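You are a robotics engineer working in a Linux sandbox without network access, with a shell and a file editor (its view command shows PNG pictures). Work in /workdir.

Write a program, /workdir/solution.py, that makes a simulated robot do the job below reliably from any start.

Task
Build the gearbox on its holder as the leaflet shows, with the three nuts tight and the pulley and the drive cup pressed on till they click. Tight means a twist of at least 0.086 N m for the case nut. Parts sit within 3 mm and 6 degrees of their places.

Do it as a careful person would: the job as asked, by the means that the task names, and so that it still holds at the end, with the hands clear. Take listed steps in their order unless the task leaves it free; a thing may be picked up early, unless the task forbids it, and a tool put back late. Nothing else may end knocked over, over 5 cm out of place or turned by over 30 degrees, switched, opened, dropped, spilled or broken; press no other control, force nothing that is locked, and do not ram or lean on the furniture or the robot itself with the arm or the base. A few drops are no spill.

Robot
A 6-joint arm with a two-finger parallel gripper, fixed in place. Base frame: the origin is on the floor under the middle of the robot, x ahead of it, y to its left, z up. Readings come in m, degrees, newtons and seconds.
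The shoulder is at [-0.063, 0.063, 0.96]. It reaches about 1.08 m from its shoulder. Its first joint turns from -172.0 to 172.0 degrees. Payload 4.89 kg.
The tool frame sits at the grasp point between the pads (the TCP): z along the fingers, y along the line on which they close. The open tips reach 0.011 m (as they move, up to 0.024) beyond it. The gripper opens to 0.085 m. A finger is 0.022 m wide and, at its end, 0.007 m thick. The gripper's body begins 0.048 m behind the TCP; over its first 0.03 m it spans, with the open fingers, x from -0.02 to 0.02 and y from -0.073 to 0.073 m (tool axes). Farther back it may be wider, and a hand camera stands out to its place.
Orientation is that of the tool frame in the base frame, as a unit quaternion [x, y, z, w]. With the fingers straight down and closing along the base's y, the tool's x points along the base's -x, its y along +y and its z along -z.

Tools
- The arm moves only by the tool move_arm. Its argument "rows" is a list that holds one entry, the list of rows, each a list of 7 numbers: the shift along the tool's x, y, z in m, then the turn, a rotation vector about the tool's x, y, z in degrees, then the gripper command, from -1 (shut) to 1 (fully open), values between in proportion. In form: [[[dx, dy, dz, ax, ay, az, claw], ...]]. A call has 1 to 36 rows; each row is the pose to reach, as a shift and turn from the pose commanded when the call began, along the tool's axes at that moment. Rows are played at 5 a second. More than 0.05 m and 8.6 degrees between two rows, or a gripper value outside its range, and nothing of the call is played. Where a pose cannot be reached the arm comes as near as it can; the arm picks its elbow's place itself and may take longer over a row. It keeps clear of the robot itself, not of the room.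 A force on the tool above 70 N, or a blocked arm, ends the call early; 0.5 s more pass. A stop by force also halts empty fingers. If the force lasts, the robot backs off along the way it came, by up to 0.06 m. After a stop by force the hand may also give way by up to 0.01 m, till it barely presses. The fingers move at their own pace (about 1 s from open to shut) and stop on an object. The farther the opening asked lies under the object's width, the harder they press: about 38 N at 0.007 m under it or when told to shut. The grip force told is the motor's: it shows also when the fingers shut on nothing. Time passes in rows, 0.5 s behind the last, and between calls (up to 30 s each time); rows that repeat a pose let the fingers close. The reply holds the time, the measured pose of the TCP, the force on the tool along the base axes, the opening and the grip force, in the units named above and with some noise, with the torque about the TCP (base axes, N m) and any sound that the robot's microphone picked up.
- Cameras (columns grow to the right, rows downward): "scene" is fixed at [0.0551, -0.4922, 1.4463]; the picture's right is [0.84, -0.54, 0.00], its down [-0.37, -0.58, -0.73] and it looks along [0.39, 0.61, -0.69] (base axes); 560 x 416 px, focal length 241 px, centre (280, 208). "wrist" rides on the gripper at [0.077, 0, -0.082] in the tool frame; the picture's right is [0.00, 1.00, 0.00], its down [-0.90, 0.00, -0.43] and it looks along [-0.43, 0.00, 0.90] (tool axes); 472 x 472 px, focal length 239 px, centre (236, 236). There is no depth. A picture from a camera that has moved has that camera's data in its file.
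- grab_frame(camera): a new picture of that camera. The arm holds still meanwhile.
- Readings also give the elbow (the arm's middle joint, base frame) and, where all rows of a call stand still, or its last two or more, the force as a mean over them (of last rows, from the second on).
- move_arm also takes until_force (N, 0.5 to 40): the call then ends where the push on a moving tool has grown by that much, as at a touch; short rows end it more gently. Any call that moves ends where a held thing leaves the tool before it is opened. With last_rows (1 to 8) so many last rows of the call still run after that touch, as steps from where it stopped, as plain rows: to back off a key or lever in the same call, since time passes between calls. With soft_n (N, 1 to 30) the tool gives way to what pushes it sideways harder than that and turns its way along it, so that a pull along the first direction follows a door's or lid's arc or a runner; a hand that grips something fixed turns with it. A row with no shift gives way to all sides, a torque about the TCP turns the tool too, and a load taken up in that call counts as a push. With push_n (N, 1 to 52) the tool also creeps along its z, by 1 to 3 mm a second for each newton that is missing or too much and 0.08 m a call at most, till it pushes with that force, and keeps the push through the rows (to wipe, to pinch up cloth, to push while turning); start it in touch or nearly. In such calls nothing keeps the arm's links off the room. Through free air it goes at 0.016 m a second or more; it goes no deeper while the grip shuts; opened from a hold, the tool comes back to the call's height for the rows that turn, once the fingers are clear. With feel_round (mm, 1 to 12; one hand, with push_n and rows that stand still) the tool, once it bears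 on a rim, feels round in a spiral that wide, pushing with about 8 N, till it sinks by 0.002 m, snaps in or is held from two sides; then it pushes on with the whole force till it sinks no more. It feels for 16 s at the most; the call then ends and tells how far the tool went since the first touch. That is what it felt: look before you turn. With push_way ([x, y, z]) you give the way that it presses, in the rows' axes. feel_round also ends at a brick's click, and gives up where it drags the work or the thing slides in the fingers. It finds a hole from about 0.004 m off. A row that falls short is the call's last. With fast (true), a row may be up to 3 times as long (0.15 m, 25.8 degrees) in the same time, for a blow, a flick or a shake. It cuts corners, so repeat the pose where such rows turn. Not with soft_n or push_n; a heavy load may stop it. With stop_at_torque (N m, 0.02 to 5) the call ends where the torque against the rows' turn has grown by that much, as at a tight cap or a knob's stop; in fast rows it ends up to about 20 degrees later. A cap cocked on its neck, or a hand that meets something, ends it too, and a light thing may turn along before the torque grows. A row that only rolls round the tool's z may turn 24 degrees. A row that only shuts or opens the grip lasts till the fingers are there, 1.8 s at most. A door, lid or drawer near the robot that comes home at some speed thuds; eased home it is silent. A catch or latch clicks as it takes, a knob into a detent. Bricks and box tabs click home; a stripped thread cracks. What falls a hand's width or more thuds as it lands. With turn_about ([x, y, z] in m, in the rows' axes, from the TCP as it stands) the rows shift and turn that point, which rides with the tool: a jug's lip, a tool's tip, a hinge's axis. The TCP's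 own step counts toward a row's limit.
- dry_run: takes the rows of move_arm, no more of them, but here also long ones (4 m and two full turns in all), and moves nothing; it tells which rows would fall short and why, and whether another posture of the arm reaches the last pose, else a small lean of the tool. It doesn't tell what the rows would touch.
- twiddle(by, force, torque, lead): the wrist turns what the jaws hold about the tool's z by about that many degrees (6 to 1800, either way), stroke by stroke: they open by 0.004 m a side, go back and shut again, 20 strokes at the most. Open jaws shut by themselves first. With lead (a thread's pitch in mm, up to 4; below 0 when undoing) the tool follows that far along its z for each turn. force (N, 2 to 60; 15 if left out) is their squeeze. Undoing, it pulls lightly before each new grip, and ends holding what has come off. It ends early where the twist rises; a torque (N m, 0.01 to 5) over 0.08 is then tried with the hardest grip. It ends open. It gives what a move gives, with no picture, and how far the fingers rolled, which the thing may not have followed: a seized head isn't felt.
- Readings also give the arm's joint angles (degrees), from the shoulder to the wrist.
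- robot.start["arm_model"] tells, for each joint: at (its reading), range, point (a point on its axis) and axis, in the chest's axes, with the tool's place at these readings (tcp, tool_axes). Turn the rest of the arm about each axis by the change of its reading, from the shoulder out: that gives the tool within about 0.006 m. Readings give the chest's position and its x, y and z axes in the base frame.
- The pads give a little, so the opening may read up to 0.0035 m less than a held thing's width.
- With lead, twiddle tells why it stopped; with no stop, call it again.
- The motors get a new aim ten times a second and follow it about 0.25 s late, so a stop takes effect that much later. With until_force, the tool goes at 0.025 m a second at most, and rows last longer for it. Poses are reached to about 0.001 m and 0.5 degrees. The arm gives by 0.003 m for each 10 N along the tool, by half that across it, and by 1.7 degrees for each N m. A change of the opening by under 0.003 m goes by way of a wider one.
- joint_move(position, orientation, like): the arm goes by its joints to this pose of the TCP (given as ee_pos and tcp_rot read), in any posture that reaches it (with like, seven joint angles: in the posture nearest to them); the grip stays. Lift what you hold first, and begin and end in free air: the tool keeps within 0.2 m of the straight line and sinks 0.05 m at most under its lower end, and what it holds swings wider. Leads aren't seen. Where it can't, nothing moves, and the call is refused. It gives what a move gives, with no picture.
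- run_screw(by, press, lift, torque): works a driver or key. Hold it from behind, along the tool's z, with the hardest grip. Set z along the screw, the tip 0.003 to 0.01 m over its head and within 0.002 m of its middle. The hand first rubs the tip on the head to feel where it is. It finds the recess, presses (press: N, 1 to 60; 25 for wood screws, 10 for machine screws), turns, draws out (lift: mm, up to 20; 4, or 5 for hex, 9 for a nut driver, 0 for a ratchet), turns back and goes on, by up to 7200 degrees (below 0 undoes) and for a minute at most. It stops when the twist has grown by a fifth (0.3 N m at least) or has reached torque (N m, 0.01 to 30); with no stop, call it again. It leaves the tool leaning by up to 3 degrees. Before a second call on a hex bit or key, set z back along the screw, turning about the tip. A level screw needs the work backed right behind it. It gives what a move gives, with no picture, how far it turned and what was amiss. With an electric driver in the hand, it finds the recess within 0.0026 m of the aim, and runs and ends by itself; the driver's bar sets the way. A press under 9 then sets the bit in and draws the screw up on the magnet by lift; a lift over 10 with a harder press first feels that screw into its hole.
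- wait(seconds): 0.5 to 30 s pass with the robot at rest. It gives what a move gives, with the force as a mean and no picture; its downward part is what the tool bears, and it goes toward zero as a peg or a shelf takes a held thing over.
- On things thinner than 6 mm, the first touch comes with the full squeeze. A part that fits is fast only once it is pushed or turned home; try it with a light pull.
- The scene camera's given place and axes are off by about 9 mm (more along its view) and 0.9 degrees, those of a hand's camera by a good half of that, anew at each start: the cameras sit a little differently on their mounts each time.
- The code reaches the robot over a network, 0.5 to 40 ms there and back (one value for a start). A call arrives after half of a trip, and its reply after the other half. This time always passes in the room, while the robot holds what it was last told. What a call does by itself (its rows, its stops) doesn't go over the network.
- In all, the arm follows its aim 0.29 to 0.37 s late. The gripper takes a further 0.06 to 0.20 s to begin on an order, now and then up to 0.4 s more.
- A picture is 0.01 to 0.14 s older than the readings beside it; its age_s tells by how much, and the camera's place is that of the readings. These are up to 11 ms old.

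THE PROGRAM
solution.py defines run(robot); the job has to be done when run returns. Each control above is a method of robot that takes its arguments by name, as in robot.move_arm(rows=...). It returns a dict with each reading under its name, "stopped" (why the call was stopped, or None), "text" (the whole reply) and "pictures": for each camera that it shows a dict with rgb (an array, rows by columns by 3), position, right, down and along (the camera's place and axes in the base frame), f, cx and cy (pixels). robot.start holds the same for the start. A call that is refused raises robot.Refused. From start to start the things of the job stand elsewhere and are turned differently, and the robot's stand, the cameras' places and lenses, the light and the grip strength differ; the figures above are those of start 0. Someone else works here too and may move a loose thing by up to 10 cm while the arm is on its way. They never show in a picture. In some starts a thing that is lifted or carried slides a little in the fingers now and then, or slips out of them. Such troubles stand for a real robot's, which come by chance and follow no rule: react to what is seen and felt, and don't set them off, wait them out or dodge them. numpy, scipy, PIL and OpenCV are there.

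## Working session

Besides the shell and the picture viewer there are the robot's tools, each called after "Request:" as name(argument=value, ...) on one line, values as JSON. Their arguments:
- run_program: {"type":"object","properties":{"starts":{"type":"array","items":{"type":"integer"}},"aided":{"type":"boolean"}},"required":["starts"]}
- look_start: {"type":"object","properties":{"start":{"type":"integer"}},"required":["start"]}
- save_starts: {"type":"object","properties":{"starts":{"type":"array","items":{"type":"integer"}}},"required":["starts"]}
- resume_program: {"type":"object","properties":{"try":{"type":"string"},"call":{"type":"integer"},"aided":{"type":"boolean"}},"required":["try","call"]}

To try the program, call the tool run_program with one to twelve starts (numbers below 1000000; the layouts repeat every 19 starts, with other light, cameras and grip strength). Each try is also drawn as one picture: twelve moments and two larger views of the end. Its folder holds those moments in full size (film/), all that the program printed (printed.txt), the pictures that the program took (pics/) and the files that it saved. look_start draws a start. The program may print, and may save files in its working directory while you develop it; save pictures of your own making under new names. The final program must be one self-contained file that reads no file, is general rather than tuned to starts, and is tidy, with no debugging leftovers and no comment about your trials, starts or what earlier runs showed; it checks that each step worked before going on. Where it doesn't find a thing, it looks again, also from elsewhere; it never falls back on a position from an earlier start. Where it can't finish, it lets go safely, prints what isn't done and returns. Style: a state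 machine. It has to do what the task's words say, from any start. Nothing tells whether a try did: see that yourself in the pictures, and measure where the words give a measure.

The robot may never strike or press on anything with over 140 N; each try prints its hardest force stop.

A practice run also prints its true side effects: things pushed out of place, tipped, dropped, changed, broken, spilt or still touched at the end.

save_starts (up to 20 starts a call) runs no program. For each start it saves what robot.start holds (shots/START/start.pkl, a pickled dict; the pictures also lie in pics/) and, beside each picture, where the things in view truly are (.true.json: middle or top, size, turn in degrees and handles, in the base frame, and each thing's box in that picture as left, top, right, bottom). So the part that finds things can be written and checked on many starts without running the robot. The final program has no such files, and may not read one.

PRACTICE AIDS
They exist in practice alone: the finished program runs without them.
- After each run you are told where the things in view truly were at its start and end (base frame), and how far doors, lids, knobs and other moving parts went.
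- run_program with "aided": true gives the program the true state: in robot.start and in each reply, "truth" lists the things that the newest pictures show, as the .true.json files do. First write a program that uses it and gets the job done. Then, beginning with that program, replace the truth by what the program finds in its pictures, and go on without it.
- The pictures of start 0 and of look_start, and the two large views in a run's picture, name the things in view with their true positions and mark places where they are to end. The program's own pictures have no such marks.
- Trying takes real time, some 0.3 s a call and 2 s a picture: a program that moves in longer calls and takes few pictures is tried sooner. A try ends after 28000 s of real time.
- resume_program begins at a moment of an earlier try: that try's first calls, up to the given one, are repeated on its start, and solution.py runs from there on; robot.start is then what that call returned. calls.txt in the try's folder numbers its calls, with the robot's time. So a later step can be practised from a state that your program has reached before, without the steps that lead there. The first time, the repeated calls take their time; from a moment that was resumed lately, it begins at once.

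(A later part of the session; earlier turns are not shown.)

```bash
cd /workdir; cat src/g_hand.py
```

```text
# ---------------------------------------------------------------- the hand

WIDE_OPEN = 85.0
CARRYING_HEIGHT = 50.0      # of fingertips and held parts over the holder's top
SLIDE = 6.0                 # how much room is left under a carried part, in case it slides in the fingers
MOST_LEAN = 62.0            # of the tool, where it takes a part up or sets it down
# The pitches at which grips are sought, in this order, with the least length that the pads must cover.
PITCHES = (((0, 10, 20), 2.0), ((30, 45, 60), 1.2), ((75, 90, 105), 2.0), ((120, 135, 150), 2.0),
           ((0, 15, 30, 45, 90, 120, 135, 180), 0.5))


class Trouble(Exception):
    """Something did not go as planned; place is where to look again."""

    def __init__(self, what, place=None):
        super().__init__(what)
        self.place = place


class Slip(Trouble):
    """The held part has left the fingers."""


def hand_solid(tool, gap):
    return Solid(hand_shape(round(gap)), tool)


def resting_lean(kind, pitch):
    """The most upright lean at which a part that is held at this pitch can be set down."""
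    return next((lean for lean in kind.leans if abs(pitch) - lean < MOST_LEAN), kind.leans[-1])


@lru_cache(maxsize=None)
def fingertip_places(kind, band, pitch):
    """Where the fingertips can be, in the part's xz plane, best first; and how much of the band the pads cover."""
    axes = (turn(y=-pitch) @ TOOL_DOWN)[:3, :3]
    tips = np.array([[x, 0, z] for x in range(-22, 23) for z in np.arange(band.z0 - 16, band.z1 + 16)])

    def inside_pads(points):
        x, _, z = np.moveaxis((points - tips[:, None]) @ axes, -1, 0)
        return np.minimum(0.6 * (11 - np.abs(x)), -z)

    cover = np.clip(inside_pads(np.arange(band.z0 + 0.25, band.z1, 0.5)[:, None] * UP) / 2, 0, 1).sum(1) / 2
    wider = kind.shape.skin[np.abs(kind.shape.skin[:, 1]) > band.width / 2 + 0.6]
    up = turn(y=-np.sign(pitch) * resting_lean(kind, pitch))[:3, 2]
    room = -inside_pads(wider).max(1, initial=-4)
    height = tips @ up - 11 * abs(axes[:, 0] @ up) - (kind.shape.corners @ up).min()
    off_middle = np.abs((0.5 * (band.z0 + band.z1) * UP - tips) @ axes[:, 0])
    order = np.argsort(0.1 * off_middle - np.minimum(cover, 12) - 0.5 * room - 0.35 * np.minimum(height, 4))
    order = order[((room > 1.5) & (height > 1.5 - kind.fall) & (cover > 0))[order]]
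    return tips[order], cover[order]


@dataclass(eq=False)
class Grasp:
    """A way to grip a part. At pitch 0 the tool is in line with it and comes from its top."""
    band: Band
    closing: float          # heading of the line on which the fingers close
    pitch: float
    tips: np.ndarray        # where the middle of the fingertips lies from the part's foot
    cover: float = None     # length of the band that the pads cover; None for the grip by which the part is fitted
    play: float = 14.0      # how much wider than the band the fingers come down
    blockers: tuple = ()

    @classmethod
    def for_fitting(cls, kind, closing):
        return cls(kind.bands[0], closing, 0, kind.grip_z * UP)

    def frame(self, part):
        """The part's frame, turned about its axis till y is the line on which the fingers close."""
        line, (across, axis) = turn(z=self.closing)[:3, 0], part.pose[:3, 1:3].T
        across = unit(line - (line @ axis) * axis) if part.kind.is_round else across * np.sign(across @ line)
        frame = part.pose @ shift(part.kind.grip_x)
        frame[:3, :3] = np.stack([np.cross(across, axis), across, axis], axis=1)
        return frame

    def tool(self, part):
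        return (self.frame(part) @ shift(*self.tips) @ turn(y=-self.pitch) @ TOOL_DOWN
                @ shift(z=-tip_depth(self.band.width)))


class Hand(Arm):
    """Plans and makes the hand's moves among the things on the bench, and takes its pictures."""

    def __init__(self, robot):
        super().__init__(robot)
        self.bench = None
        self.kind = self.band = self.held = None    # the part in the fingers, its band, and its pose in the tool frame
        self.strength = 38.0                        # N, of the hardest grip
        picture = robot.start['pictures']['wrist']
        lens = np.multiply(picture['position'], 1000)
        self.mount = shift(*apply(inverse(View(picture, tool=self.pose).nominal), lens))
        self.lens = apply(inverse(self.pose), lens)

    def solids(self, tool, gap, slide=0.0):
        """The hand and what it holds, which may have slid down by so much."""
        if self.kind is None:
            return [hand_solid(tool, gap)]
        return [hand_solid(tool, self.band.width), Solid(self.kind.shape, shift(z=-slide) @ tool @ self.held)]

    def is_free(self, tool, gap, room):
        return self.reaches(tool) and self.bench.has_room(self.solids(tool, gap), room)

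    def clearance(self, tool, gap):
        """How high the hand and what it holds are over the holder's top."""
        return min(solid.bottom for solid in self.solids(tool, gap)) - self.bench.top

    # Moving

    def call(self, poses, gaps, **options):
        try:
            ran = super().call(poses, gaps, **options)
        except self.robot.Refused as refusal:
            raise Trouble(f'a move was refused: {refusal}') from refusal
        if self.kind and self.width < max(self.band.width - 6, 0.35 * self.band.width):
            name, self.kind = self.kind.name, None
            raise Slip(f'the {name} slipped out of the fingers', self.pose[:3, 3])
        return ran

    def move(self, pose, pace=20.0):
        """Goes straight to the pose."""
        if not self.glide(divide(straight(self.aim, pose), pace)):
            raise Trouble(f"a move fell short: {self.reading['stopped']}", self.pose[:3, 3])

    def route(self, goal, gap):
        """The way up, and the way across and down to the goal, at the least height that clears everything."""
        start = self.aim
        floor = min(pose[2, 3] - self.clearance(pose, gap) for pose in (start, goal)) + CARRYING_HEIGHT
        for z in floor + np.arange(0, 240, 12):
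            up, over = (shift(z=max(0, z - pose[2, 3])) @ pose for pose in (start, goal))
            way = self.crossing(up, over)
            swept = [solid for pose in [up, *divide(way, 12)] for solid in self.solids(pose, gap, SLIDE)]
            if self.bench.has_room(self.solids(up, self.gap) + swept, 5):
                rise = divide(straight(start, up), 25) + [up] if up[2, 3] > start[2, 3] + 1 else []
                sink = [over] + divide(straight(over, goal), 25) if over[2, 3] > goal[2, 3] + 1 else []
                return rise, divide(way, 25 if self.kind else 40) + sink
        raise Trouble('there is no free way for the hand')

    def travel(self, goal, gap=None):
        """Goes to the goal over everything. The fingers take their new opening once they are clear."""
        gap = self.gap if gap is None else gap
        for _ in range(3):
            rise, onward = self.route(goal, gap)
            if gap != self.gap:
                self.play(rise)
                rise, self.gap = [], gap
            if self.glide(rise + onward):
                return
        raise Trouble(f"a move fell short: {self.reading['stopped']}", self.pose[:3, 3])

    # Looking

    def look(self):
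        picture = self.robot.grab_frame(camera='wrist')['pictures']['wrist']
        return View(picture, self.mount, self.pose, self.width)

    def look_at(self, target, distance, spin=0.0, pitch=0.0):
        """A picture of the target, from the free pose nearest to the one asked; None if there is none."""
        sight = shift(*-(self.lens + distance * turn(y=-10)[:3, 2]))
        for other_spin in (spin, 0):
            for lean in sorted(range(-40, 50, 5), key=lambda lean: abs(lean - pitch)):
                tool = self.pointing(target, other_spin, lean) @ sight
                if self.reaches(tool, 15) and self.clearance(tool, WIDE_OPEN) > CARRYING_HEIGHT + 5 \
                        and self.is_free(tool, WIDE_OPEN, 18):
                    self.travel(tool, WIDE_OPEN)
                    return self.look()
        return self.look_at(target, distance + 50, spin, pitch) if distance < 330 else None

    def pictures(self, wishes):
        """The pictures that can be taken, for rows of look_at's arguments."""
        return [view for view in (self.look_at(*wish) for wish in wishes) if view]

    def look_from_above(self, tool, gap):
        """A picture from this tool pose, with the camera moved toward its axis where there is room."""
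        poses = [tool @ shift(x, y) for x, y in ((-60, 0), (-30, 45), (-30, -45), (-30, 0))]
        self.travel(next((pose for pose in poses if self.is_free(pose, gap, 10)), tool), gap)
        return self.bench.study(self.look())

    # Gripping

    def grasps(self, part):
        """The ways to grip the part that the arm can manage, best first."""
        kind, axis = part.kind, part.pose[:3, 2]
        first, step = (heading(axis) + 90, 15) if kind.is_round else (heading(part.pose[:3, 1]), 180)
        closings = [c for c in first + np.arange(0, 360, step) if abs(turn(z=c)[:3, 0] @ axis) < 0.49]
        yield from self.ranked([[Grasp.for_fitting(kind, closing)] for closing in closings], part)
        for pitches, least in PITCHES:
            yield from self.ranked([self.depths(part, band, closing, pitch, least) for band in kind.bands
                                    for closing in closings for pitch in {*pitches, *np.negative(pitches)}], part)

    def depths(self, part, band, closing, pitch, least):
        """The best such grasp whose fingertips keep off the bench, and two that reach less deep."""
        grasp = Grasp(band, closing, pitch, 0 * UP)
        tool = grasp.tool(part)
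        if angle_between(tool[:3, 2], -UP) > MOST_LEAN or not self.reaches(tool, -20):
            return
        tips, covers = fingertip_places(part.kind, band, pitch)
        centres = apply(grasp.frame(part), tips)
        rim = rectangle(-11, 11, -band.width / 2 - 9, band.width / 2 + 9)
        corners = centres[:, None] + rim @ tool[:3, :2].T
        usable = (covers > least) & ((corners[..., 2] - self.bench.height(corners)).min(1) > min(least, 1.3))
        reach = centres @ tool[:3, 2]
        for _ in range(3):
            if usable.any():
                best = usable.argmax()
                yield Grasp(band, closing, pitch, tips[best], covers[best])
                usable &= reach < reach[best] - 1.5

    def ranked(self, families, part):
        """The first grasp of each family that can be done, the least costly first."""
        rated = []
        for family in families:
            costs = ((self.rate(grasp, part), grasp) for grasp in family)
            rated += islice((pair for pair in costs if pair[0] is not None), 1)
        return [grasp for _, grasp in sorted(rated, key=lambda pair: pair[0])]

    def rate(self, grasp, part):
        """Sets the grasp's play and blockers and gives its cost; None if it cannot be done."""
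        tool, width = grasp.tool(part), grasp.band.width
        lean, stops = angle_between(tool[:3, 2], -UP), (tool, tool @ shift(z=-55), shift(z=CARRYING_HEIGHT + 20) @ tool)
        if lean > MOST_LEAN or not all(map(self.reaches, stops)):
            return None
        for grasp.play in (14.0, 7.0):
            hands = [hand_solid(tool, width + play) for play in (grasp.play, 0)]
            room = min(map(self.bench.fixed_gap, hands))
            gaps = {other: hands[0].gap_to(other) for other in self.bench.loose if other is not part}
            grasp.blockers = tuple(other for other, gap in gaps.items() if gap < 2)
            if room > 0.5 and not grasp.blockers:
                break
        if room < 0.5 or hands[0].gap_to(part) < 1:
            return None
        spare = min(self.bench.fixed_gap(hand_solid(tool @ shift(z=-back), width + grasp.play)) for back in (12, 55))
        if spare < 0.5:
            return None
        later_lean = abs(grasp.pitch) - resting_lean(part.kind, grasp.pitch)
        return ((lean ** 2 + later_lean ** 2) / 60 + 40 * abs(tool[2, 1]) + 0.03 * abs(self.attitude(tool)[2])
                - 3 * min(grasp.cover or 8, 8) - grasp.play - 2 * min(spare, 10, *gaps.values()) + 100 * len(grasp.blockers))

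    def pick(self, part, grasp):
        """From just over the part: goes down, grips it and lifts it off."""
        tool = grasp.tool(part)
        depth = (inverse(tool) @ self.pose)[2, 3]
        self.move(tool @ shift(z=depth), 10)
        self.settle(tool @ shift(z=depth), 0.5)
        if self.touch(self.aim @ shift(z=-depth), 6, 3) and (inverse(tool) @ self.pose)[2, 3] < -1.5:
            self.move(tool @ shift(z=depth), 8)
            raise Trouble(f'the fingers met something beside the {part.kind.name}', part.middle)
        self.settle(tool, 0.5)
        self.grip(0)
        if not -4 < self.width - grasp.band.width < 2.5:
            self.grip(grasp.band.width + grasp.play)
            self.move(tool @ shift(z=depth), 8)
            raise Trouble(f'the fingers did not close on the {part.kind.name}', part.middle)
        self.bench.loose.remove(part)
        self.kind, self.band, self.strength = part.kind, grasp.band, self.reading['grasp_force']
        self.held = squared(inverse(self.pose) @ part.pose, part.kind, grasp.band)
        self.move(shift(z=12) @ self.aim, 4)

    def look_at_held(self):
        """Corrects the held part's pose by a picture of it; it may have slid in the fingers."""
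        views, tool, shape = [self.look()], self.pose, self.kind.shape
        spread, before = [0.35, 0.3, 1.5, 0.3, 0.3, 0.3 if self.kind.is_round else 3], tool @ self.held
        fits = [fit_pose(shape, shift(z=z) @ before, views, spread, axes=tool[:3, :3]) for z in range(-12, 1, 3)]
        best = max(fits, key=lambda pose: edge_score(shape, pose, views) - 0.004 * abs(pose - before)[2, 3])
        self.held = inverse(tool) @ best

    def let_go(self):
        """Opens a little and draws back till the fingers are clear of the part."""
        part = Part(self.kind, self.pose @ self.held)
        self.kind = None
        self.grip(self.band.width + 5)
        inside = tip_depth(self.band.width) - apply(self.held, part.shape.corners)[:, 2].min()
        self.move(self.aim @ shift(z=-5), 2.5)
        self.move(self.aim @ shift(z=-inside - 3), 8)
        return part

    def feel(self, top, gap, force):
        """Brings the fingertips down on a top face, given as a tool pose; how much higher it is than that."""
        tool = top @ shift(z=-tip_depth(gap))
        over = shift(z=max(self.bench.top + CARRYING_HEIGHT - top[2, 3], 9)) @ tool
        self.travel(over, gap)
        if over[2, 3] < tool[2, 3] + 10 or not self.touch(shift(z=7) @ tool, force, 5):
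            self.touch(shift(z=-5) @ tool, force)
        higher = self.pose[2, 3] - tool[2, 3]
        self.play([shift(z=z) @ self.aim for z in (3, 10)])
        return higher

    def resting_place(self, kind, band, held, lean, near):
        """A tool pose that sets such a part down in the open, at this lean; None if there is none."""
        if abs(angle_between(held[:3, 2], -UP) - lean) > MOST_LEAN + 3:
            return None
        grid = [apply(self.bench.pose, [x, y, 0]) for x in range(-260, 261, 40)
                for y in (-230, -190, -150, -75, 0, 75, 140) if not within(HOLDER_AREA, x, y, 100 if lean else 30)]
        grid.sort(key=lambda point: distance_across(point, near) + 0.5 * distance_across(point, self.bench.pose[:3, 3]))
        for point in (point for point in grid if self.is_open(point, kind.shape.radius, 100 if lean else 20)):
            for tool in self.setting_down(kind, band, held, point, lean):
                hands = [hand_solid(tool @ shift(z=-back), band.width + 5) for back in (0, 35)]
                if self.reaches(tool, 25) and self.reaches(shift(z=80) @ tool, 25) and self.bench.has_room(hands, 0.8):
                    return tool
        return None

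    def is_open(self, point, radius, spare):
        """Whether a part of this radius has level ground and room at a point, and the arm some reach to spare."""
        yard = Solid(turned_shape([(radius + 22, 2.5, 45)]), shift(*point[:2], self.bench.height(point)))
        above = self.pointing(point + 100 * UP)
        return (np.ptp(self.bench.height(point + trace(circle(radius + 4), 0)[0])) == 0
                and self.reaches(above, spare) and self.bench.has_room([yard], 0)
                and self.bench.leaflet.gap_to(hand_solid(shift(z=-70) @ above, WIDE_OPEN)) > 10)

    def setting_down(self, kind, band, held, point, lean):
        """The tool poses that set the part down at a point; first those that lean across the arm's plane."""
        rest = turn(y=lean) @ turn(z=-heading(inverse(held)[:3, 2])) @ shift(*-kind.shape.middle)
        tools = []
        for angle in range(0, 360, 20):
            tool = self.bench.lower(kind.shape, shift(*point) @ turn(z=angle) @ rest) @ inverse(held)
            fall = max(0, 1 + (self.bench.lower(gripper_shape(round(band.width)), tool) - tool)[2, 3])
            tools += [shift(z=fall) @ tool] * int(fall < kind.fall + 2)
        best_spin = 90 if angle_between(held[:3, 2], -UP) > 25 else 0
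        return sorted(tools, key=lambda tool: abs(abs(self.attitude(tool)[2]) - best_spin))


def squared(held, kind, band):
    """The held pose once the pads have centred the part and turned its axis into their plane."""
    axis, pivot = held[:3, 2], apply(held, [kind.grip_x, 0, band.z0])
    pivot += axis * np.clip((tip_depth(band.width) * UP - pivot) @ axis, 0, band.z1 - band.z0)
    swing = unit(np.cross(axis, axis * [1, 0, 1])) * angle_between(axis, axis * [1, 0, 1])
    return shift(pivot[0], 0, pivot[2]) @ turn(*swing) @ shift(*-pivot) @ held
```

```bash
cd /workdir; cat src/h_job.py; ls runs/022_start113 runs/022_start113/film; cat runs/022_start113/printed.txt | cut -c1-220 | head -80
```

```text
# ---------------------------------------------------------------- the job

MOST_TRIES = 14             # troubles and extra grips for one step
NUT_SWEEP = 42.0            # how far the fingers may turn either way round a nut
NUT_GRIP = 28.0             # N; at this grip the pads slip on a nut at about twice the twist that is asked
SEATED_TWIST, TIGHT_TWIST, MOST_TWIST = 0.06, 0.095, 0.3
# Distance, spin and pitch of the pictures that calibrate the hand camera.
HOLDER_VIEWS = ((170, -70, 0), (190, -145, -25), (180, -70, -30), (170, 0, 20), (170, 70, 0), (190, 145, -25), (190, 70, 20))
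# Rows on the bench and spin of the hand, for the first survey and for the later ones.
SURVEYS = (((-230, -85, 60, 205), 0), ((-300, -160, -20, 130, 250), 30), ((-260, -120, 20, 170), -40),
           ((-200, -60, 90, 230), 70))


class State(Enum):
    FIND_BENCH = auto()
    SURVEY = auto()
    CHOOSE = auto()
    PICK = auto()
    SET_ASIDE = auto()
    INSERT = auto()
    TIGHTEN = auto()
    PRESS = auto()
    CHECK = auto()
    LOOK_AROUND = auto()
    FINISH = auto()
    END = auto()


class Job:
    """The state machine. Each state is the method of the same name and returns the next state."""

    def __init__(self, robot):
        self.robot, self.hand = robot, Hand(robot)
        self.steps = list(STEPS)
        self.doubts = []
        self.tries = self.surveys = self.tightenings = 0
        self.part = self.grasp = self.spot = None
        self.aside = False          # whether the part that is gripped next is only to be set down elsewhere
        self.felt = False           # whether the step's place has just been felt
        self.felt_offset = 0.0      # of heights as the fingertips feel them from those that the camera sees

    @property
    def bench(self):
        return self.hand.bench

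    @property
    def step(self):
        return self.steps[0]

    @property
    def seat(self):
        """Where the current step's part belongs."""
        return self.bench.case @ shift(*self.step.place)

    def run(self, state=State.FIND_BENCH):
        while state is not State.END:
            try:
                state = getattr(self, state.name.lower())()
            except Trouble as trouble:
                state = self.recover(state, trouble)

    def recover(self, state, trouble):
        print(f'{state.name.lower()}: {trouble}')
        self.tries += 1
        if state is State.FINISH:
            return State.END
        if state is State.FIND_BENCH or self.tries > MOST_TRIES + 3:
            return State.FINISH
        if self.hand.kind:
            return State.SET_ASIDE
        if isinstance(trouble, Slip):
            back = self.spot - trouble.place
            self.spot = trouble.place + unit(back) * min(100, np.linalg.norm(back) / 2)
            over_seat = distance_across(trouble.place, self.seat[:3, 3]) < 25 and state is not State.SET_ASIDE
            return State.CHECK if over_seat else State.LOOK_AROUND
        self.spot = self.spot if trouble.place is None else trouble.place
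        return State.SURVEY if self.spot is None else State.LOOK_AROUND

    # Finding things

    def find_bench(self):
        """Finds the holder, first in the scene picture, and calibrates the hand camera on it."""
        hand = self.hand
        scene = [View(self.robot.start['pictures']['scene'])]
        pose, _ = match_bench(scene, shift(z=USUAL_HOLDER_TOP), 1100, np.arange(0, 360, 4), 20)
        pose, _ = match_bench(scene, pose, 50, np.arange(-4, 4.1), 8)
        for spin in (0, 60, -60):
            hand.bench = Bench(pose)
            pose, _ = match_bench(hand.pictures([(pose[:3, 3], 330, spin)]), pose, 48, np.arange(-4, 4.1), 4)
            hand.bench = Bench(pose)
            views = hand.pictures((pose[:3, 3], *attitude) for attitude in HOLDER_VIEWS)
            mount, pose = calibrate([(view, holder_rim) for view in views], hand.mount, pose, (28, 14, 6, 3), 0.02)
            sightings = [(view, marks) for view in views for marks in (scribed_line, mat_grid)]
            mount, pose = calibrate(sightings, mount, pose, (5, 3, 2, 1.5), 0.5)
            if share_in_place(views, pose, scribed_line) > 0.5 and share_in_place(views, pose, mat_grid) > 0.6:
                hand.mount, hand.bench = mount, Bench(pose)
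                return State.SURVEY
        raise Trouble('the holder was not found')

    def survey(self):
        """Looks over the whole bench, each time from other places."""
        if self.surveys == len(SURVEYS):
            return State.FINISH
        rows, spin = SURVEYS[self.surveys]
        self.surveys += 1
        self.felt = False
        targets = [[x, y, -8] for k, y in enumerate(rows) for x in (-290, -95, 95, 290)[::(-1) ** k]]
        views = self.hand.pictures((target, 230, spin) for target in apply(self.bench.pose, targets))
        self.list_parts(views, WORK_AREA)
        return State.CHOOSE

    def look_around(self):
        """Looks afresh at what lies round a spot."""
        x, y, _ = self.bench.local(self.spot)
        targets = [[x + dx, y + dy, -8] for dx, dy in ((-60, -60), (60, -60), (0, 0), (60, 60), (-60, 60))]
        views = self.hand.pictures((target, 200) for target in apply(self.bench.pose, targets))
        x0, x1, y0, y1 = WORK_AREA
        self.list_parts(views, (max(x - 140, x0), min(x + 140, x1), max(y - 140, y0), min(y + 140, y1)))
        return State.CHOOSE

    def list_parts(self, views, area):
        """Lists anew the loose parts in an area. If the holder is in it, that gets close pictures too."""
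        bench, has_holder = self.bench, within(area, 0, 0, 60)
        if has_holder:
            views += self.hand.pictures((bench.pose[:3, 3] + 10 * UP, 160, spin, 15) for spin in (-135, -45, 45, 135))
        bench.loose = [part for part in bench.loose if not within(area, *bench.local(part.middle)[:2], -15)]
        for view in views:
            bench.study(view)
        if area is WORK_AREA:
            bench.find_leaflet(views)
        bench.find_parts(views, area)
        if has_holder:
            bench.find_on_holder(views)

    # Moving parts

    def choose(self):
        """Settles what comes next: as a rule the step's part, else a search for it."""
        if not self.steps or self.tries > MOST_TRIES:
            return State.FINISH
        wanted = sorted((part for part in self.bench.loose if part.kind is self.step.kind), key=lambda p: -p.likeness)
        lost, placed = self.step.kind in self.bench.missing(), any(map(self.is_at_seat, wanted))
        if placed and self.tightenings or not self.felt and (placed or lost and self.tries):
            return State.CHECK
        if not wanted or lost and self.surveys < len(SURVEYS) - 1:
            return State.SURVEY
        self.plan_grip(wanted[0])
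        return State.PICK

    def is_at_seat(self, part):
        return (part.kind is self.step.kind and part.lean < 12
                and distance_across(part.middle, apply(self.seat, part.shape.middle)) < 3)

    def plan_grip(self, wanted):
        """Settles what to grip next and how: the wanted part, or first one that is in the way."""
        queue = [part for part in self.blocking_the_seat() if part is not wanted] + [wanted]
        for part in queue:
            blockers = []
            for grasp in self.hand.grasps(part):
                blockers += grasp.blockers
                self.aside = part is not wanted or bool(grasp.cover) or part.lean > 5 or self.bench.is_on_the_work(part)
                if not grasp.blockers and (not self.aside or self.can_set_down(part, grasp)):
                    self.part, self.grasp = part, grasp
                    return
            queue += [other for other in dict.fromkeys(blockers) if other not in queue]
        raise Trouble(f'there is no way to grip the {wanted.kind.name}', wanted.middle)

    def can_set_down(self, part, grasp):
        held, lean = inverse(grasp.tool(part)) @ part.pose, resting_lean(part.kind, grasp.pitch)
        return self.hand.resting_place(part.kind, grasp.band, held, lean, part.middle) is not None

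    def blocking_the_seat(self):
        """The loose parts that the step's part or the hand would meet at its place."""
        step, fitted = self.step, Part(self.step.kind, self.seat)
        tool = Grasp.for_fitting(step.kind, heading(self.seat[:3, 0]) + step.closing).tool(fitted)
        solids = fitted, hand_solid(tool, step.kind.width + 5)
        return [part for part in self.bench.loose if min(solid.gap_to(part) for solid in solids) < 3
                or within(HOLDER_AREA, *self.bench.local(part.middle)[:2])]

    def pick(self):
        """Takes two close pictures of the part, and grips it if they show it where it was."""
        hand, part, grasp = self.hand, self.part, self.grasp
        self.spot, tool = part.middle, grasp.tool(part)
        depth = 8 + tip_depth(grasp.band.width) - apply(inverse(tool) @ part.pose, part.shape.corners)[:, 2].min()
        views = [hand.look_from_above(tool @ shift(z=-max(depth, 55)), grasp.band.width + grasp.play)]
        self.confirm(views)
        hand.move(grasp.tool(part) @ shift(z=-max(depth, 55)))
        hand.move(grasp.tool(part) @ shift(z=-depth))
        views.append(self.bench.study(hand.look()))
        self.confirm(views)
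        stands = min(part.lean, 180 - part.lean) < 5
        if part.kind is DRIVE_CUP and stands and not grasp.pitch and shows_bore(views[-1], part) != (part.lean > 90):
            part.pose = part.pose @ shift(*2 * part.shape.middle) @ turn(x=180)
            self.tries += 1
            return State.CHOOSE
        hand.pick(part, grasp)
        self.felt = False
        return State.SET_ASIDE if self.aside else State.INSERT

    def confirm(self, views):
        seen = self.bench.refit(self.part, views)
        if seen.likeness < 0.6 * self.part.likeness:
            raise Trouble(f'the {seen.kind.name} is not where it was', self.part.middle)
        self.part.pose = seen.pose

    def set_aside(self):
        """Sets the held part down in the open, from where it can be gripped straight."""
        hand = self.hand
        self.tries += 1
        hand.travel(shift(z=max(0, CARRYING_HEIGHT - hand.clearance(hand.aim, 0))) @ hand.aim)
        hand.look_at_held()
        tools = (hand.resting_place(hand.kind, hand.band, hand.held, lean, self.spot) for lean in hand.kind.leans)
        tool = next((tool for tool in tools if tool is not None), None)
        if tool is None:
            raise Trouble(f'there is no room to set the {hand.kind.name} down')
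        hand.travel(shift(z=12) @ tool)
        hand.touch(shift(z=-18) @ hand.aim, 3)
        part = hand.let_go()
        self.bench.loose.append(Part(part.kind, self.bench.lower(part.shape, part.pose)))
        return State.CHOOSE if part.kind is self.step.kind else State.LOOK_AROUND

    def tool_at(self, pose, held):
        """The tool pose that takes the held thing to this pose, with the fingers as the step has them."""
        across = heading(inverse(held)[:3, 1])
        tools = [pose @ turn(z=self.step.closing + half - across) @ inverse(held) for half in (0, 180)]
        now, *spins = (self.hand.attitude(tool)[2] for tool in (self.hand.aim, *tools))
        return tools[np.argmin(np.abs(spins) + 0.2 * np.abs(np.subtract(spins, now)))]

    def tool_at_seat(self):
        held = self.hand.held
        return self.tool_at(self.seat, held) if self.step.kind.is_round else self.seat @ inverse(held)

    def insert(self):
        """Lowers the held part into its place, feeling round where it bears on a rim."""
        hand, step = self.hand, self.step
        hand.travel(shift(z=step.entry + 12) @ self.tool_at_seat())
        for _ in range(2):
            hand.look_at_held()
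            tool = self.tool_at_seat()
            hand.move(shift(z=step.entry + 3) @ tool, 6)
            hand.settle(shift(z=step.entry + 3) @ tool)
            hand.touch(shift(z=-step.entry - 7) @ hand.aim, 5)
            if hand.pose[2, 3] > tool[2, 3] + step.slack:
                hand.play([hand.aim] * 3, push_n=10, feel_round=2.5)
            if hand.pose[2, 3] < tool[2, 3] + step.slack:
                if step.kind is NUT:
                    return State.TIGHTEN
                if step.kind in PRESSED_ON:
                    return State.PRESS
                hand.let_go()
                return State.CHECK
            hand.move(shift(z=tool[2, 3] + step.entry + 12 - hand.pose[2, 3]) @ hand.aim, 4)
        raise Trouble(f'the {step.kind.name} does not go in')

    def press(self):
        """Pushes the held part on till it clicks."""
        for force in (10, 20, 30):
            if 'snap' in self.hand.reading['text']:
                break
            self.hand.touch(shift(z=-12) @ self.hand.aim, force)
        self.hand.let_go()
        return State.CHECK

    def tighten(self):
        """Runs the nut down with quick strokes, till a slow one meets more twist than is asked."""
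        hand, opened = self.hand, NUT.width + 5
        axis = self.tool_at(self.seat, shift(z=tip_depth(NUT.width) + 8.7) @ TOOL_DOWN)
        self.tightenings += 1
        if hand.kind:
            hand.kind = None
            hand.play([hand.aim @ turn(z=NUT_SWEEP * share) for share in (0.5, 1)])
            hand.grip(opened)
        else:
            hand.travel(shift(z=18) @ axis, opened)
        hand.touch(axis, 6, 3)
        hand.settle(axis)
        axis, grip, tight = hand.aim, NUT_GRIP, False
        for _ in range(12):
            if self.strokes(axis, grip, 4, 21, SEATED_TWIST):
                tight = self.strokes(axis, grip, 1, 4, TIGHT_TWIST)
                if tight:
                    break
                grip *= 1.15
        self.strokes(axis, grip, 1, 21, MOST_TWIST)
        hand.grip(opened)
        hand.move(shift(z=14) @ hand.aim, 8)
        self.doubts = [step for step in self.doubts if step is not self.step] + [self.step] * (not tight)
        return State.CHECK

    def strokes(self, axis, grip, count, pace, twist):
        """Turns the nut by so many strokes, at pace degrees a row; true if that much twist stopped them."""
        hand, opened = self.hand, NUT.width + 5
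        shut = NUT.width - 7 * grip / hand.strength if hand.strength > grip + 4 else 0.0

        def sweep(start, end, step, gap):
            angles = np.linspace(start, end, 1 + int(np.ceil(abs(end - start) / step)))
            return [(axis @ turn(z=angle), gap) for angle in angles]

        now = heading((inverse(axis) @ hand.aim)[:3, 0])
        forward, back = sweep(-NUT_SWEEP, NUT_SWEEP, pace, shut), sweep(NUT_SWEEP, -NUT_SWEEP, 21, opened)
        hand.call(*zip((hand.aim, opened), *sweep(now, -NUT_SWEEP, 21, opened), forward[0]))
        hand.call(*zip(*forward[1:], *(back + forward) * (count - 1)), stop_at_torque=twist)
        return 'torque grew' in str(hand.reading['stopped'])

    def check(self):
        """Presses on the part with the fingertips, and feels whether its top is as low as it should be."""
        step, bench = self.step, self.bench
        top = self.tool_at(bench.case @ shift(*step.top), TOOL_DOWN)
        error = self.hand.feel(top, step.straddle, 15 if step.kind in PRESSED_ON else 4) - self.felt_offset
        tolerance, self.felt = 1.6 if bench.fitted else 2.0, True
        unfinished = error > tolerance or not self.tightenings or step in self.doubts
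        if step.kind is NUT and -tolerance < error < 6.5 and unfinished and self.tightenings < 3:
            return State.TIGHTEN
        if abs(error) > tolerance:
            raise Trouble(f'the {step.kind.name} does not sit in its place', self.seat[:3, 3])
        if not bench.fitted:
            self.felt_offset = error
        bench.loose = [part for part in bench.loose if not self.is_at_seat(part)]
        bench.fitted.append(Part(step.kind, self.seat))
        self.steps.pop(0)
        self.tries, self.surveys, self.tightenings, self.felt = 0, 1, 0, False
        return State.CHOOSE

    def finish(self):
        """Tells what is left, sets down what the hand holds, and takes the hand clear of the work."""
        hand = self.hand
        left = [f'Not shown to be tight: {step}' for step in self.doubts] + [f'Not done: {step}' for step in self.steps]
        print('\n'.join(left) or 'The gearbox is built.')
        if hand.kind:
            hand.touch(shift(z=-hand.clearance(hand.aim, 0) - 12) @ hand.aim, 3, 3)
            hand.let_go()
        hand.travel(hand.pointing(apply(self.bench.pose, [0, -120, 200])), WIDE_OPEN)
        return State.END


def run(robot):
    Job(robot).run()
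runs/022_start113:
calls.txt
dev.pkl
dev.txt
film
film.png
pics
printed.txt
solution.py

runs/022_start113/film:
00_0s.png
01_45s.png
02_67s.png
03_143s.png
04_180s.png
05_267s.png
06_367s.png
07_555s.png
08_692s.png
09_1007s.png
10_1184s.png
11_1374s.png
insert: a move fell short: None
check: the lower case does not sit in its place
check: the lower case does not sit in its place
check: the lower case does not sit in its place
check: the lower case does not sit in its place
DEVFAIL lower case at 0, 0 mm
insert: the small bearing slipped out of the fingers
insert: the small bearing does not go in
set_aside: the small bearing slipped out of the fingers
insert: the small bearing does not go in
insert: the small bearing does not go in
insert: the small bearing does not go in
insert: the small bearing does not go in
Not done: small bearing at 56, 0 mm
Not done: small bearing at 33, 0 mm
Not done: large bearing at 0, 0 mm
Not done: top shaft at 56, 0 mm
Not done: idler gear at 33, 0 mm
Not done: differential gear at 0, 0 mm
Not done: upper case at 0, 0 mm
Not done: small carrier at 56, 0 mm
Not done: small carrier at 33, 0 mm
Not done: large carrier at 0, 0 mm
Not done: case nut at 82, 0 mm
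Not done: drive cup at 0, 0 mm
Not done: belt pulley at 56, 0 mm
```

```bash
cd /workdir; cat dev/show.sh; cat dev/calls.py; head -60 runs/022_start113/dev.txt | cut -c1-260
```

```text
#!/bin/bash
# show.sh RUN FROM TO : dev log lines between call numbers
awk -v a=$2 -v b=$3 '{ if (match($0,/^ *#[0-9]+/)) { n=substr($0,RSTART,RLENGTH); gsub(/[ #]/,"",n); n=n+0 } if (n>=a && n<=b) print }' /workdir/runs/$1/dev.txt | sed -e "s/stopped in row \([0-9]*\): the force on the tool changed.*as far along as the tool got/TOUCH r\1/" -e "s/'until_force'/uf/; s/'stop_at_torque'/tq/" | grep -v CHOOSE | cut -c1-${4:-200}
exec(open('/workdir/dev/lib.py').read())
D=pickle.load(open(f'/workdir/runs/{sys.argv[1]}/dev.pkl','rb')); a,b=int(sys.argv[2]),int(sys.argv[3])
B=[s for s in D['snaps'] if s['bench']][-1]['bench']['pose']@shift(CASE_ON_HOLDER)
for n,name,opts,rows,o in D['calls']:
    if a<=n<=b:
        T=shift(*np.multiply(o['ee_pos'],1000)); T[:3,:3]=Rotation.from_quat(o['tcp_rot']).as_matrix(); T=inverse(B)@T
        print(n,f"t{o['time']:.0f}",rows,*opts.values(),T[:3,3].round(1),f"h{heading(T[:3,1]):.0f} lean{angle_between(T[:3,2],-UP):.1f}",'F',np.array(o['force']),'T',o['ft_torque'][2],f"w{1000*o['gripper_width']:.1f} g{o['grasp_force']}",(o['stopped'] or '')[:60])
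if len(sys.argv)>4: print([c[4]['text'] for c in D['calls'] if c[0]==int(sys.argv[4])][0])
#0 t=0 FIND_BENCH lower case at 0, 0 mm tries 0
#16 t=34 SURVEY lower case at 0, 0 mm tries 0
    cpu 86
    15 loose: lower case [-194.  -15.   12.] lean 1/0 like 1.12 e 0.8; differential gear [-285.  119.   14.] lean 29/None like 0.88 e 99.0; top shaft [-99. 177.  15.] lean 0/None like 0.74 e 99.0 missing ['idler gear']
    TRUE [(array([-194.,  -15.,   12.]), 0)]
#56 t=100 CHOOSE lower case at 0, 0 mm tries 0
#56 t=100 PICK lower case at 0, 0 mm tries 0 [lower case [-193.7  -15.1   12.4] lean 1 w53.5 p0 c0.0 play 14 aside False]
    refit moved [0.1 0.3 0.2] like 1.08 lean 1.3 err [ 0.3 -0.5  0.3] tilt 0 yaw 0.1
    refit moved [ 0.  -0.2 -0.5] like 1.07 lean 1.2 err [ 0.4 -0.7 -0.2] tilt 0 yaw 0.1
    gripped w 53.4
#66 t=151 INSERT lower case at 0, 0 mm tries 0
    held [-0.3 -0.  21.5] axis [  -0.2    0.9 -100. ] w 53.4 err [ 0.3 -0.4  0.1] tilt 1 yaw -0.1
PRINT insert: a move fell short: None
#69 t=159 SET_ASIDE lower case at 0, 0 mm tries 1
    held [-0.2 -0.  23.8] axis [  -0.5    1.3 -100. ] w 54.3 err [ 2.8 -0.8  2.1] tilt 11 yaw 0.1
    #74 {'until_force': 3} tcp [-107.4 -202.6   11.4] F [ 1.  -0.5  0.6] Tz -0.02 w 53.9 stopped in row 12: the force on the tool changed by as much as was asked; the commanded pose now lies on the row's line, as far along as the tool got 
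#77 t=180 CHOOSE lower case at 0, 0 mm tries 2
#77 t=180 PICK lower case at 0, 0 mm tries 2 [lower case [-140.7 -190.2   10.6] lean 0 w53.5 p0 c0.0 play 14 aside False]
    refit moved [-0.8  0.9  0.2] like 1.13 lean 0.1 err [-0.3  0.2  0.6] tilt 0 yaw -0.6
    refit moved [ 0.3 -0.3 -0.6] like 1.12 lean 0.7 err [-0.1 -0.1  0. ] tilt 0 yaw -0.5
    gripped w 53.7
#90 t=200 INSERT lower case at 0, 0 mm tries 2
    held [ 0.4 -0.  22. ] axis [  -0.7    0.4 -100. ] w 53.7 err [ 0.3 -0.4  0. ] tilt 1 yaw -0.5
    #102 {'until_force': 5} tcp [18.2  0.4 27.4] F [-0.4 -1.2  0.6] Tz 0.0 w 56.9 stopped in row 8: the force on the tool changed by as much as was asked; the commanded pose now lies on the row's line, as far along as the tool got 
    #103 {'push_n': 10, 'feel_round': 2.5} tcp [19.4  1.5 25.2] F [0.1 0.6 7.2] Tz 0.08 w 56.9 None 
    held [ 0.6  0.2 21.3] axis [  -0.7    0.5 -100. ] w 56.9 err [ 6.5 -2.4 10.3] tilt 22 yaw 1.9
    #115 {'until_force': 5} tcp [19.1  0.1 25.6] F [ 0.8 -0.8  0.7] Tz 0.02 w 56.9 stopped in row 9: the force on the tool changed by as much as was asked; the commanded pose now lies on the row's line, as far along as the tool got 
    #116 {'push_n': 10, 'feel_round': 2.5} tcp [17.1  2.6 22.8] F [1.2 0.4 9.7] Tz -0.03 w 56.9 None 
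#119 t=274 CHECK lower case at 0, 0 mm tries 2
    #122 {'until_force': 4} tcp [60.3  0.2 50.2] F [-0.6  0.5  0. ] Tz 0.01 w 14.3 stopped in row 7: the force on the tool changed by as much as was asked; the commanded pose now lies on the row's line, as far along as the tool got 
    felt 16.1
PRINT check: the lower case does not sit in its place
#123 t=281 LOOK_AROUND lower case at 0, 0 mm tries 3
    cpu 61
    14 loose: differential gear [-285.  119.   14.] lean 29/None like 0.88 e 99.0; top shaft [-99. 177.  15.] lean 0/None like 0.74 e 99.0 missing ['lower case', 'idler gear']
    TRUE [(array([ 5.,  6., 24.]), 9)]
#141 t=314 CHOOSE lower case at 0, 0 mm tries 3
#141 t=314 SURVEY lower case at 0, 0 mm tries 3
    cpu 88
    14 loose: differential gear [-284.  118.   15.] lean 29/None like 0.87 e 99.0; top shaft [-99. 177.  15.] lean 0/None like 0.75 e 99.0 missing ['lower case', 'idler gear']
    TRUE [(array([ 5.,  6., 24.]), 9)]
#189 t=420 CHOOSE lower case at 0, 0 mm tries 3
#189 t=420 CHECK lower case at 0, 0 mm tries 3
    #192 {'until_force': 4} tcp [60.5  0.5 37.4] F [0.6 0.3 0.4] Tz 0.03 w 14.4 stopped in row 5: the force on the tool changed by as much as was asked; the commanded pose now lies on the row's line, as far along as the tool got 
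    felt 3.3
PRINT check: the lower case does not sit in its place
#193 t=458 LOOK_AROUND lower case at 0, 0 mm tries 4
    cpu 54
    14 loose: differential gear [-284.  118.   15.] lean 29/None like 0.87 e 99.0; top shaft [-99. 177.  15.] lean 0/None like 0.75 e 99.0 missing ['lower case', 'idler gear']
    TRUE [(array([ 5.,  6., 24.]), 9)]
#212 t=491 CHOOSE lower case at 0, 0 mm tries 4
#212 t=491 SURVEY lower case at 0, 0 mm tries 4
    cpu 76
    14 loose: differential gear [-284.  119.   13.] lean 30/None like 0.90 e 99.0; top shaft [-99. 177.  15.] lean 0/None like 0.71 e 99.0 missing ['lower case', 'idler gear']
    TRUE [(array([ 5.,  6., 24.]), 9)]
#252 t=587 CHOOSE lower case at 0, 0 mm tries 4
#252 t=587 CHECK lower case at 0, 0 mm tries 4
    #255 {'until_force': 4} tcp [59.6  0.3 37.6] F [-0.3  0.2  1.1] Tz 0.0 w 14.3 stopped in row 5: the force on the tool changed by as much as was asked; the commanded pose now lies on the row's line, as far along as the tool got 
    felt 3.5
PRINT check: the lower case does not sit in its place
```

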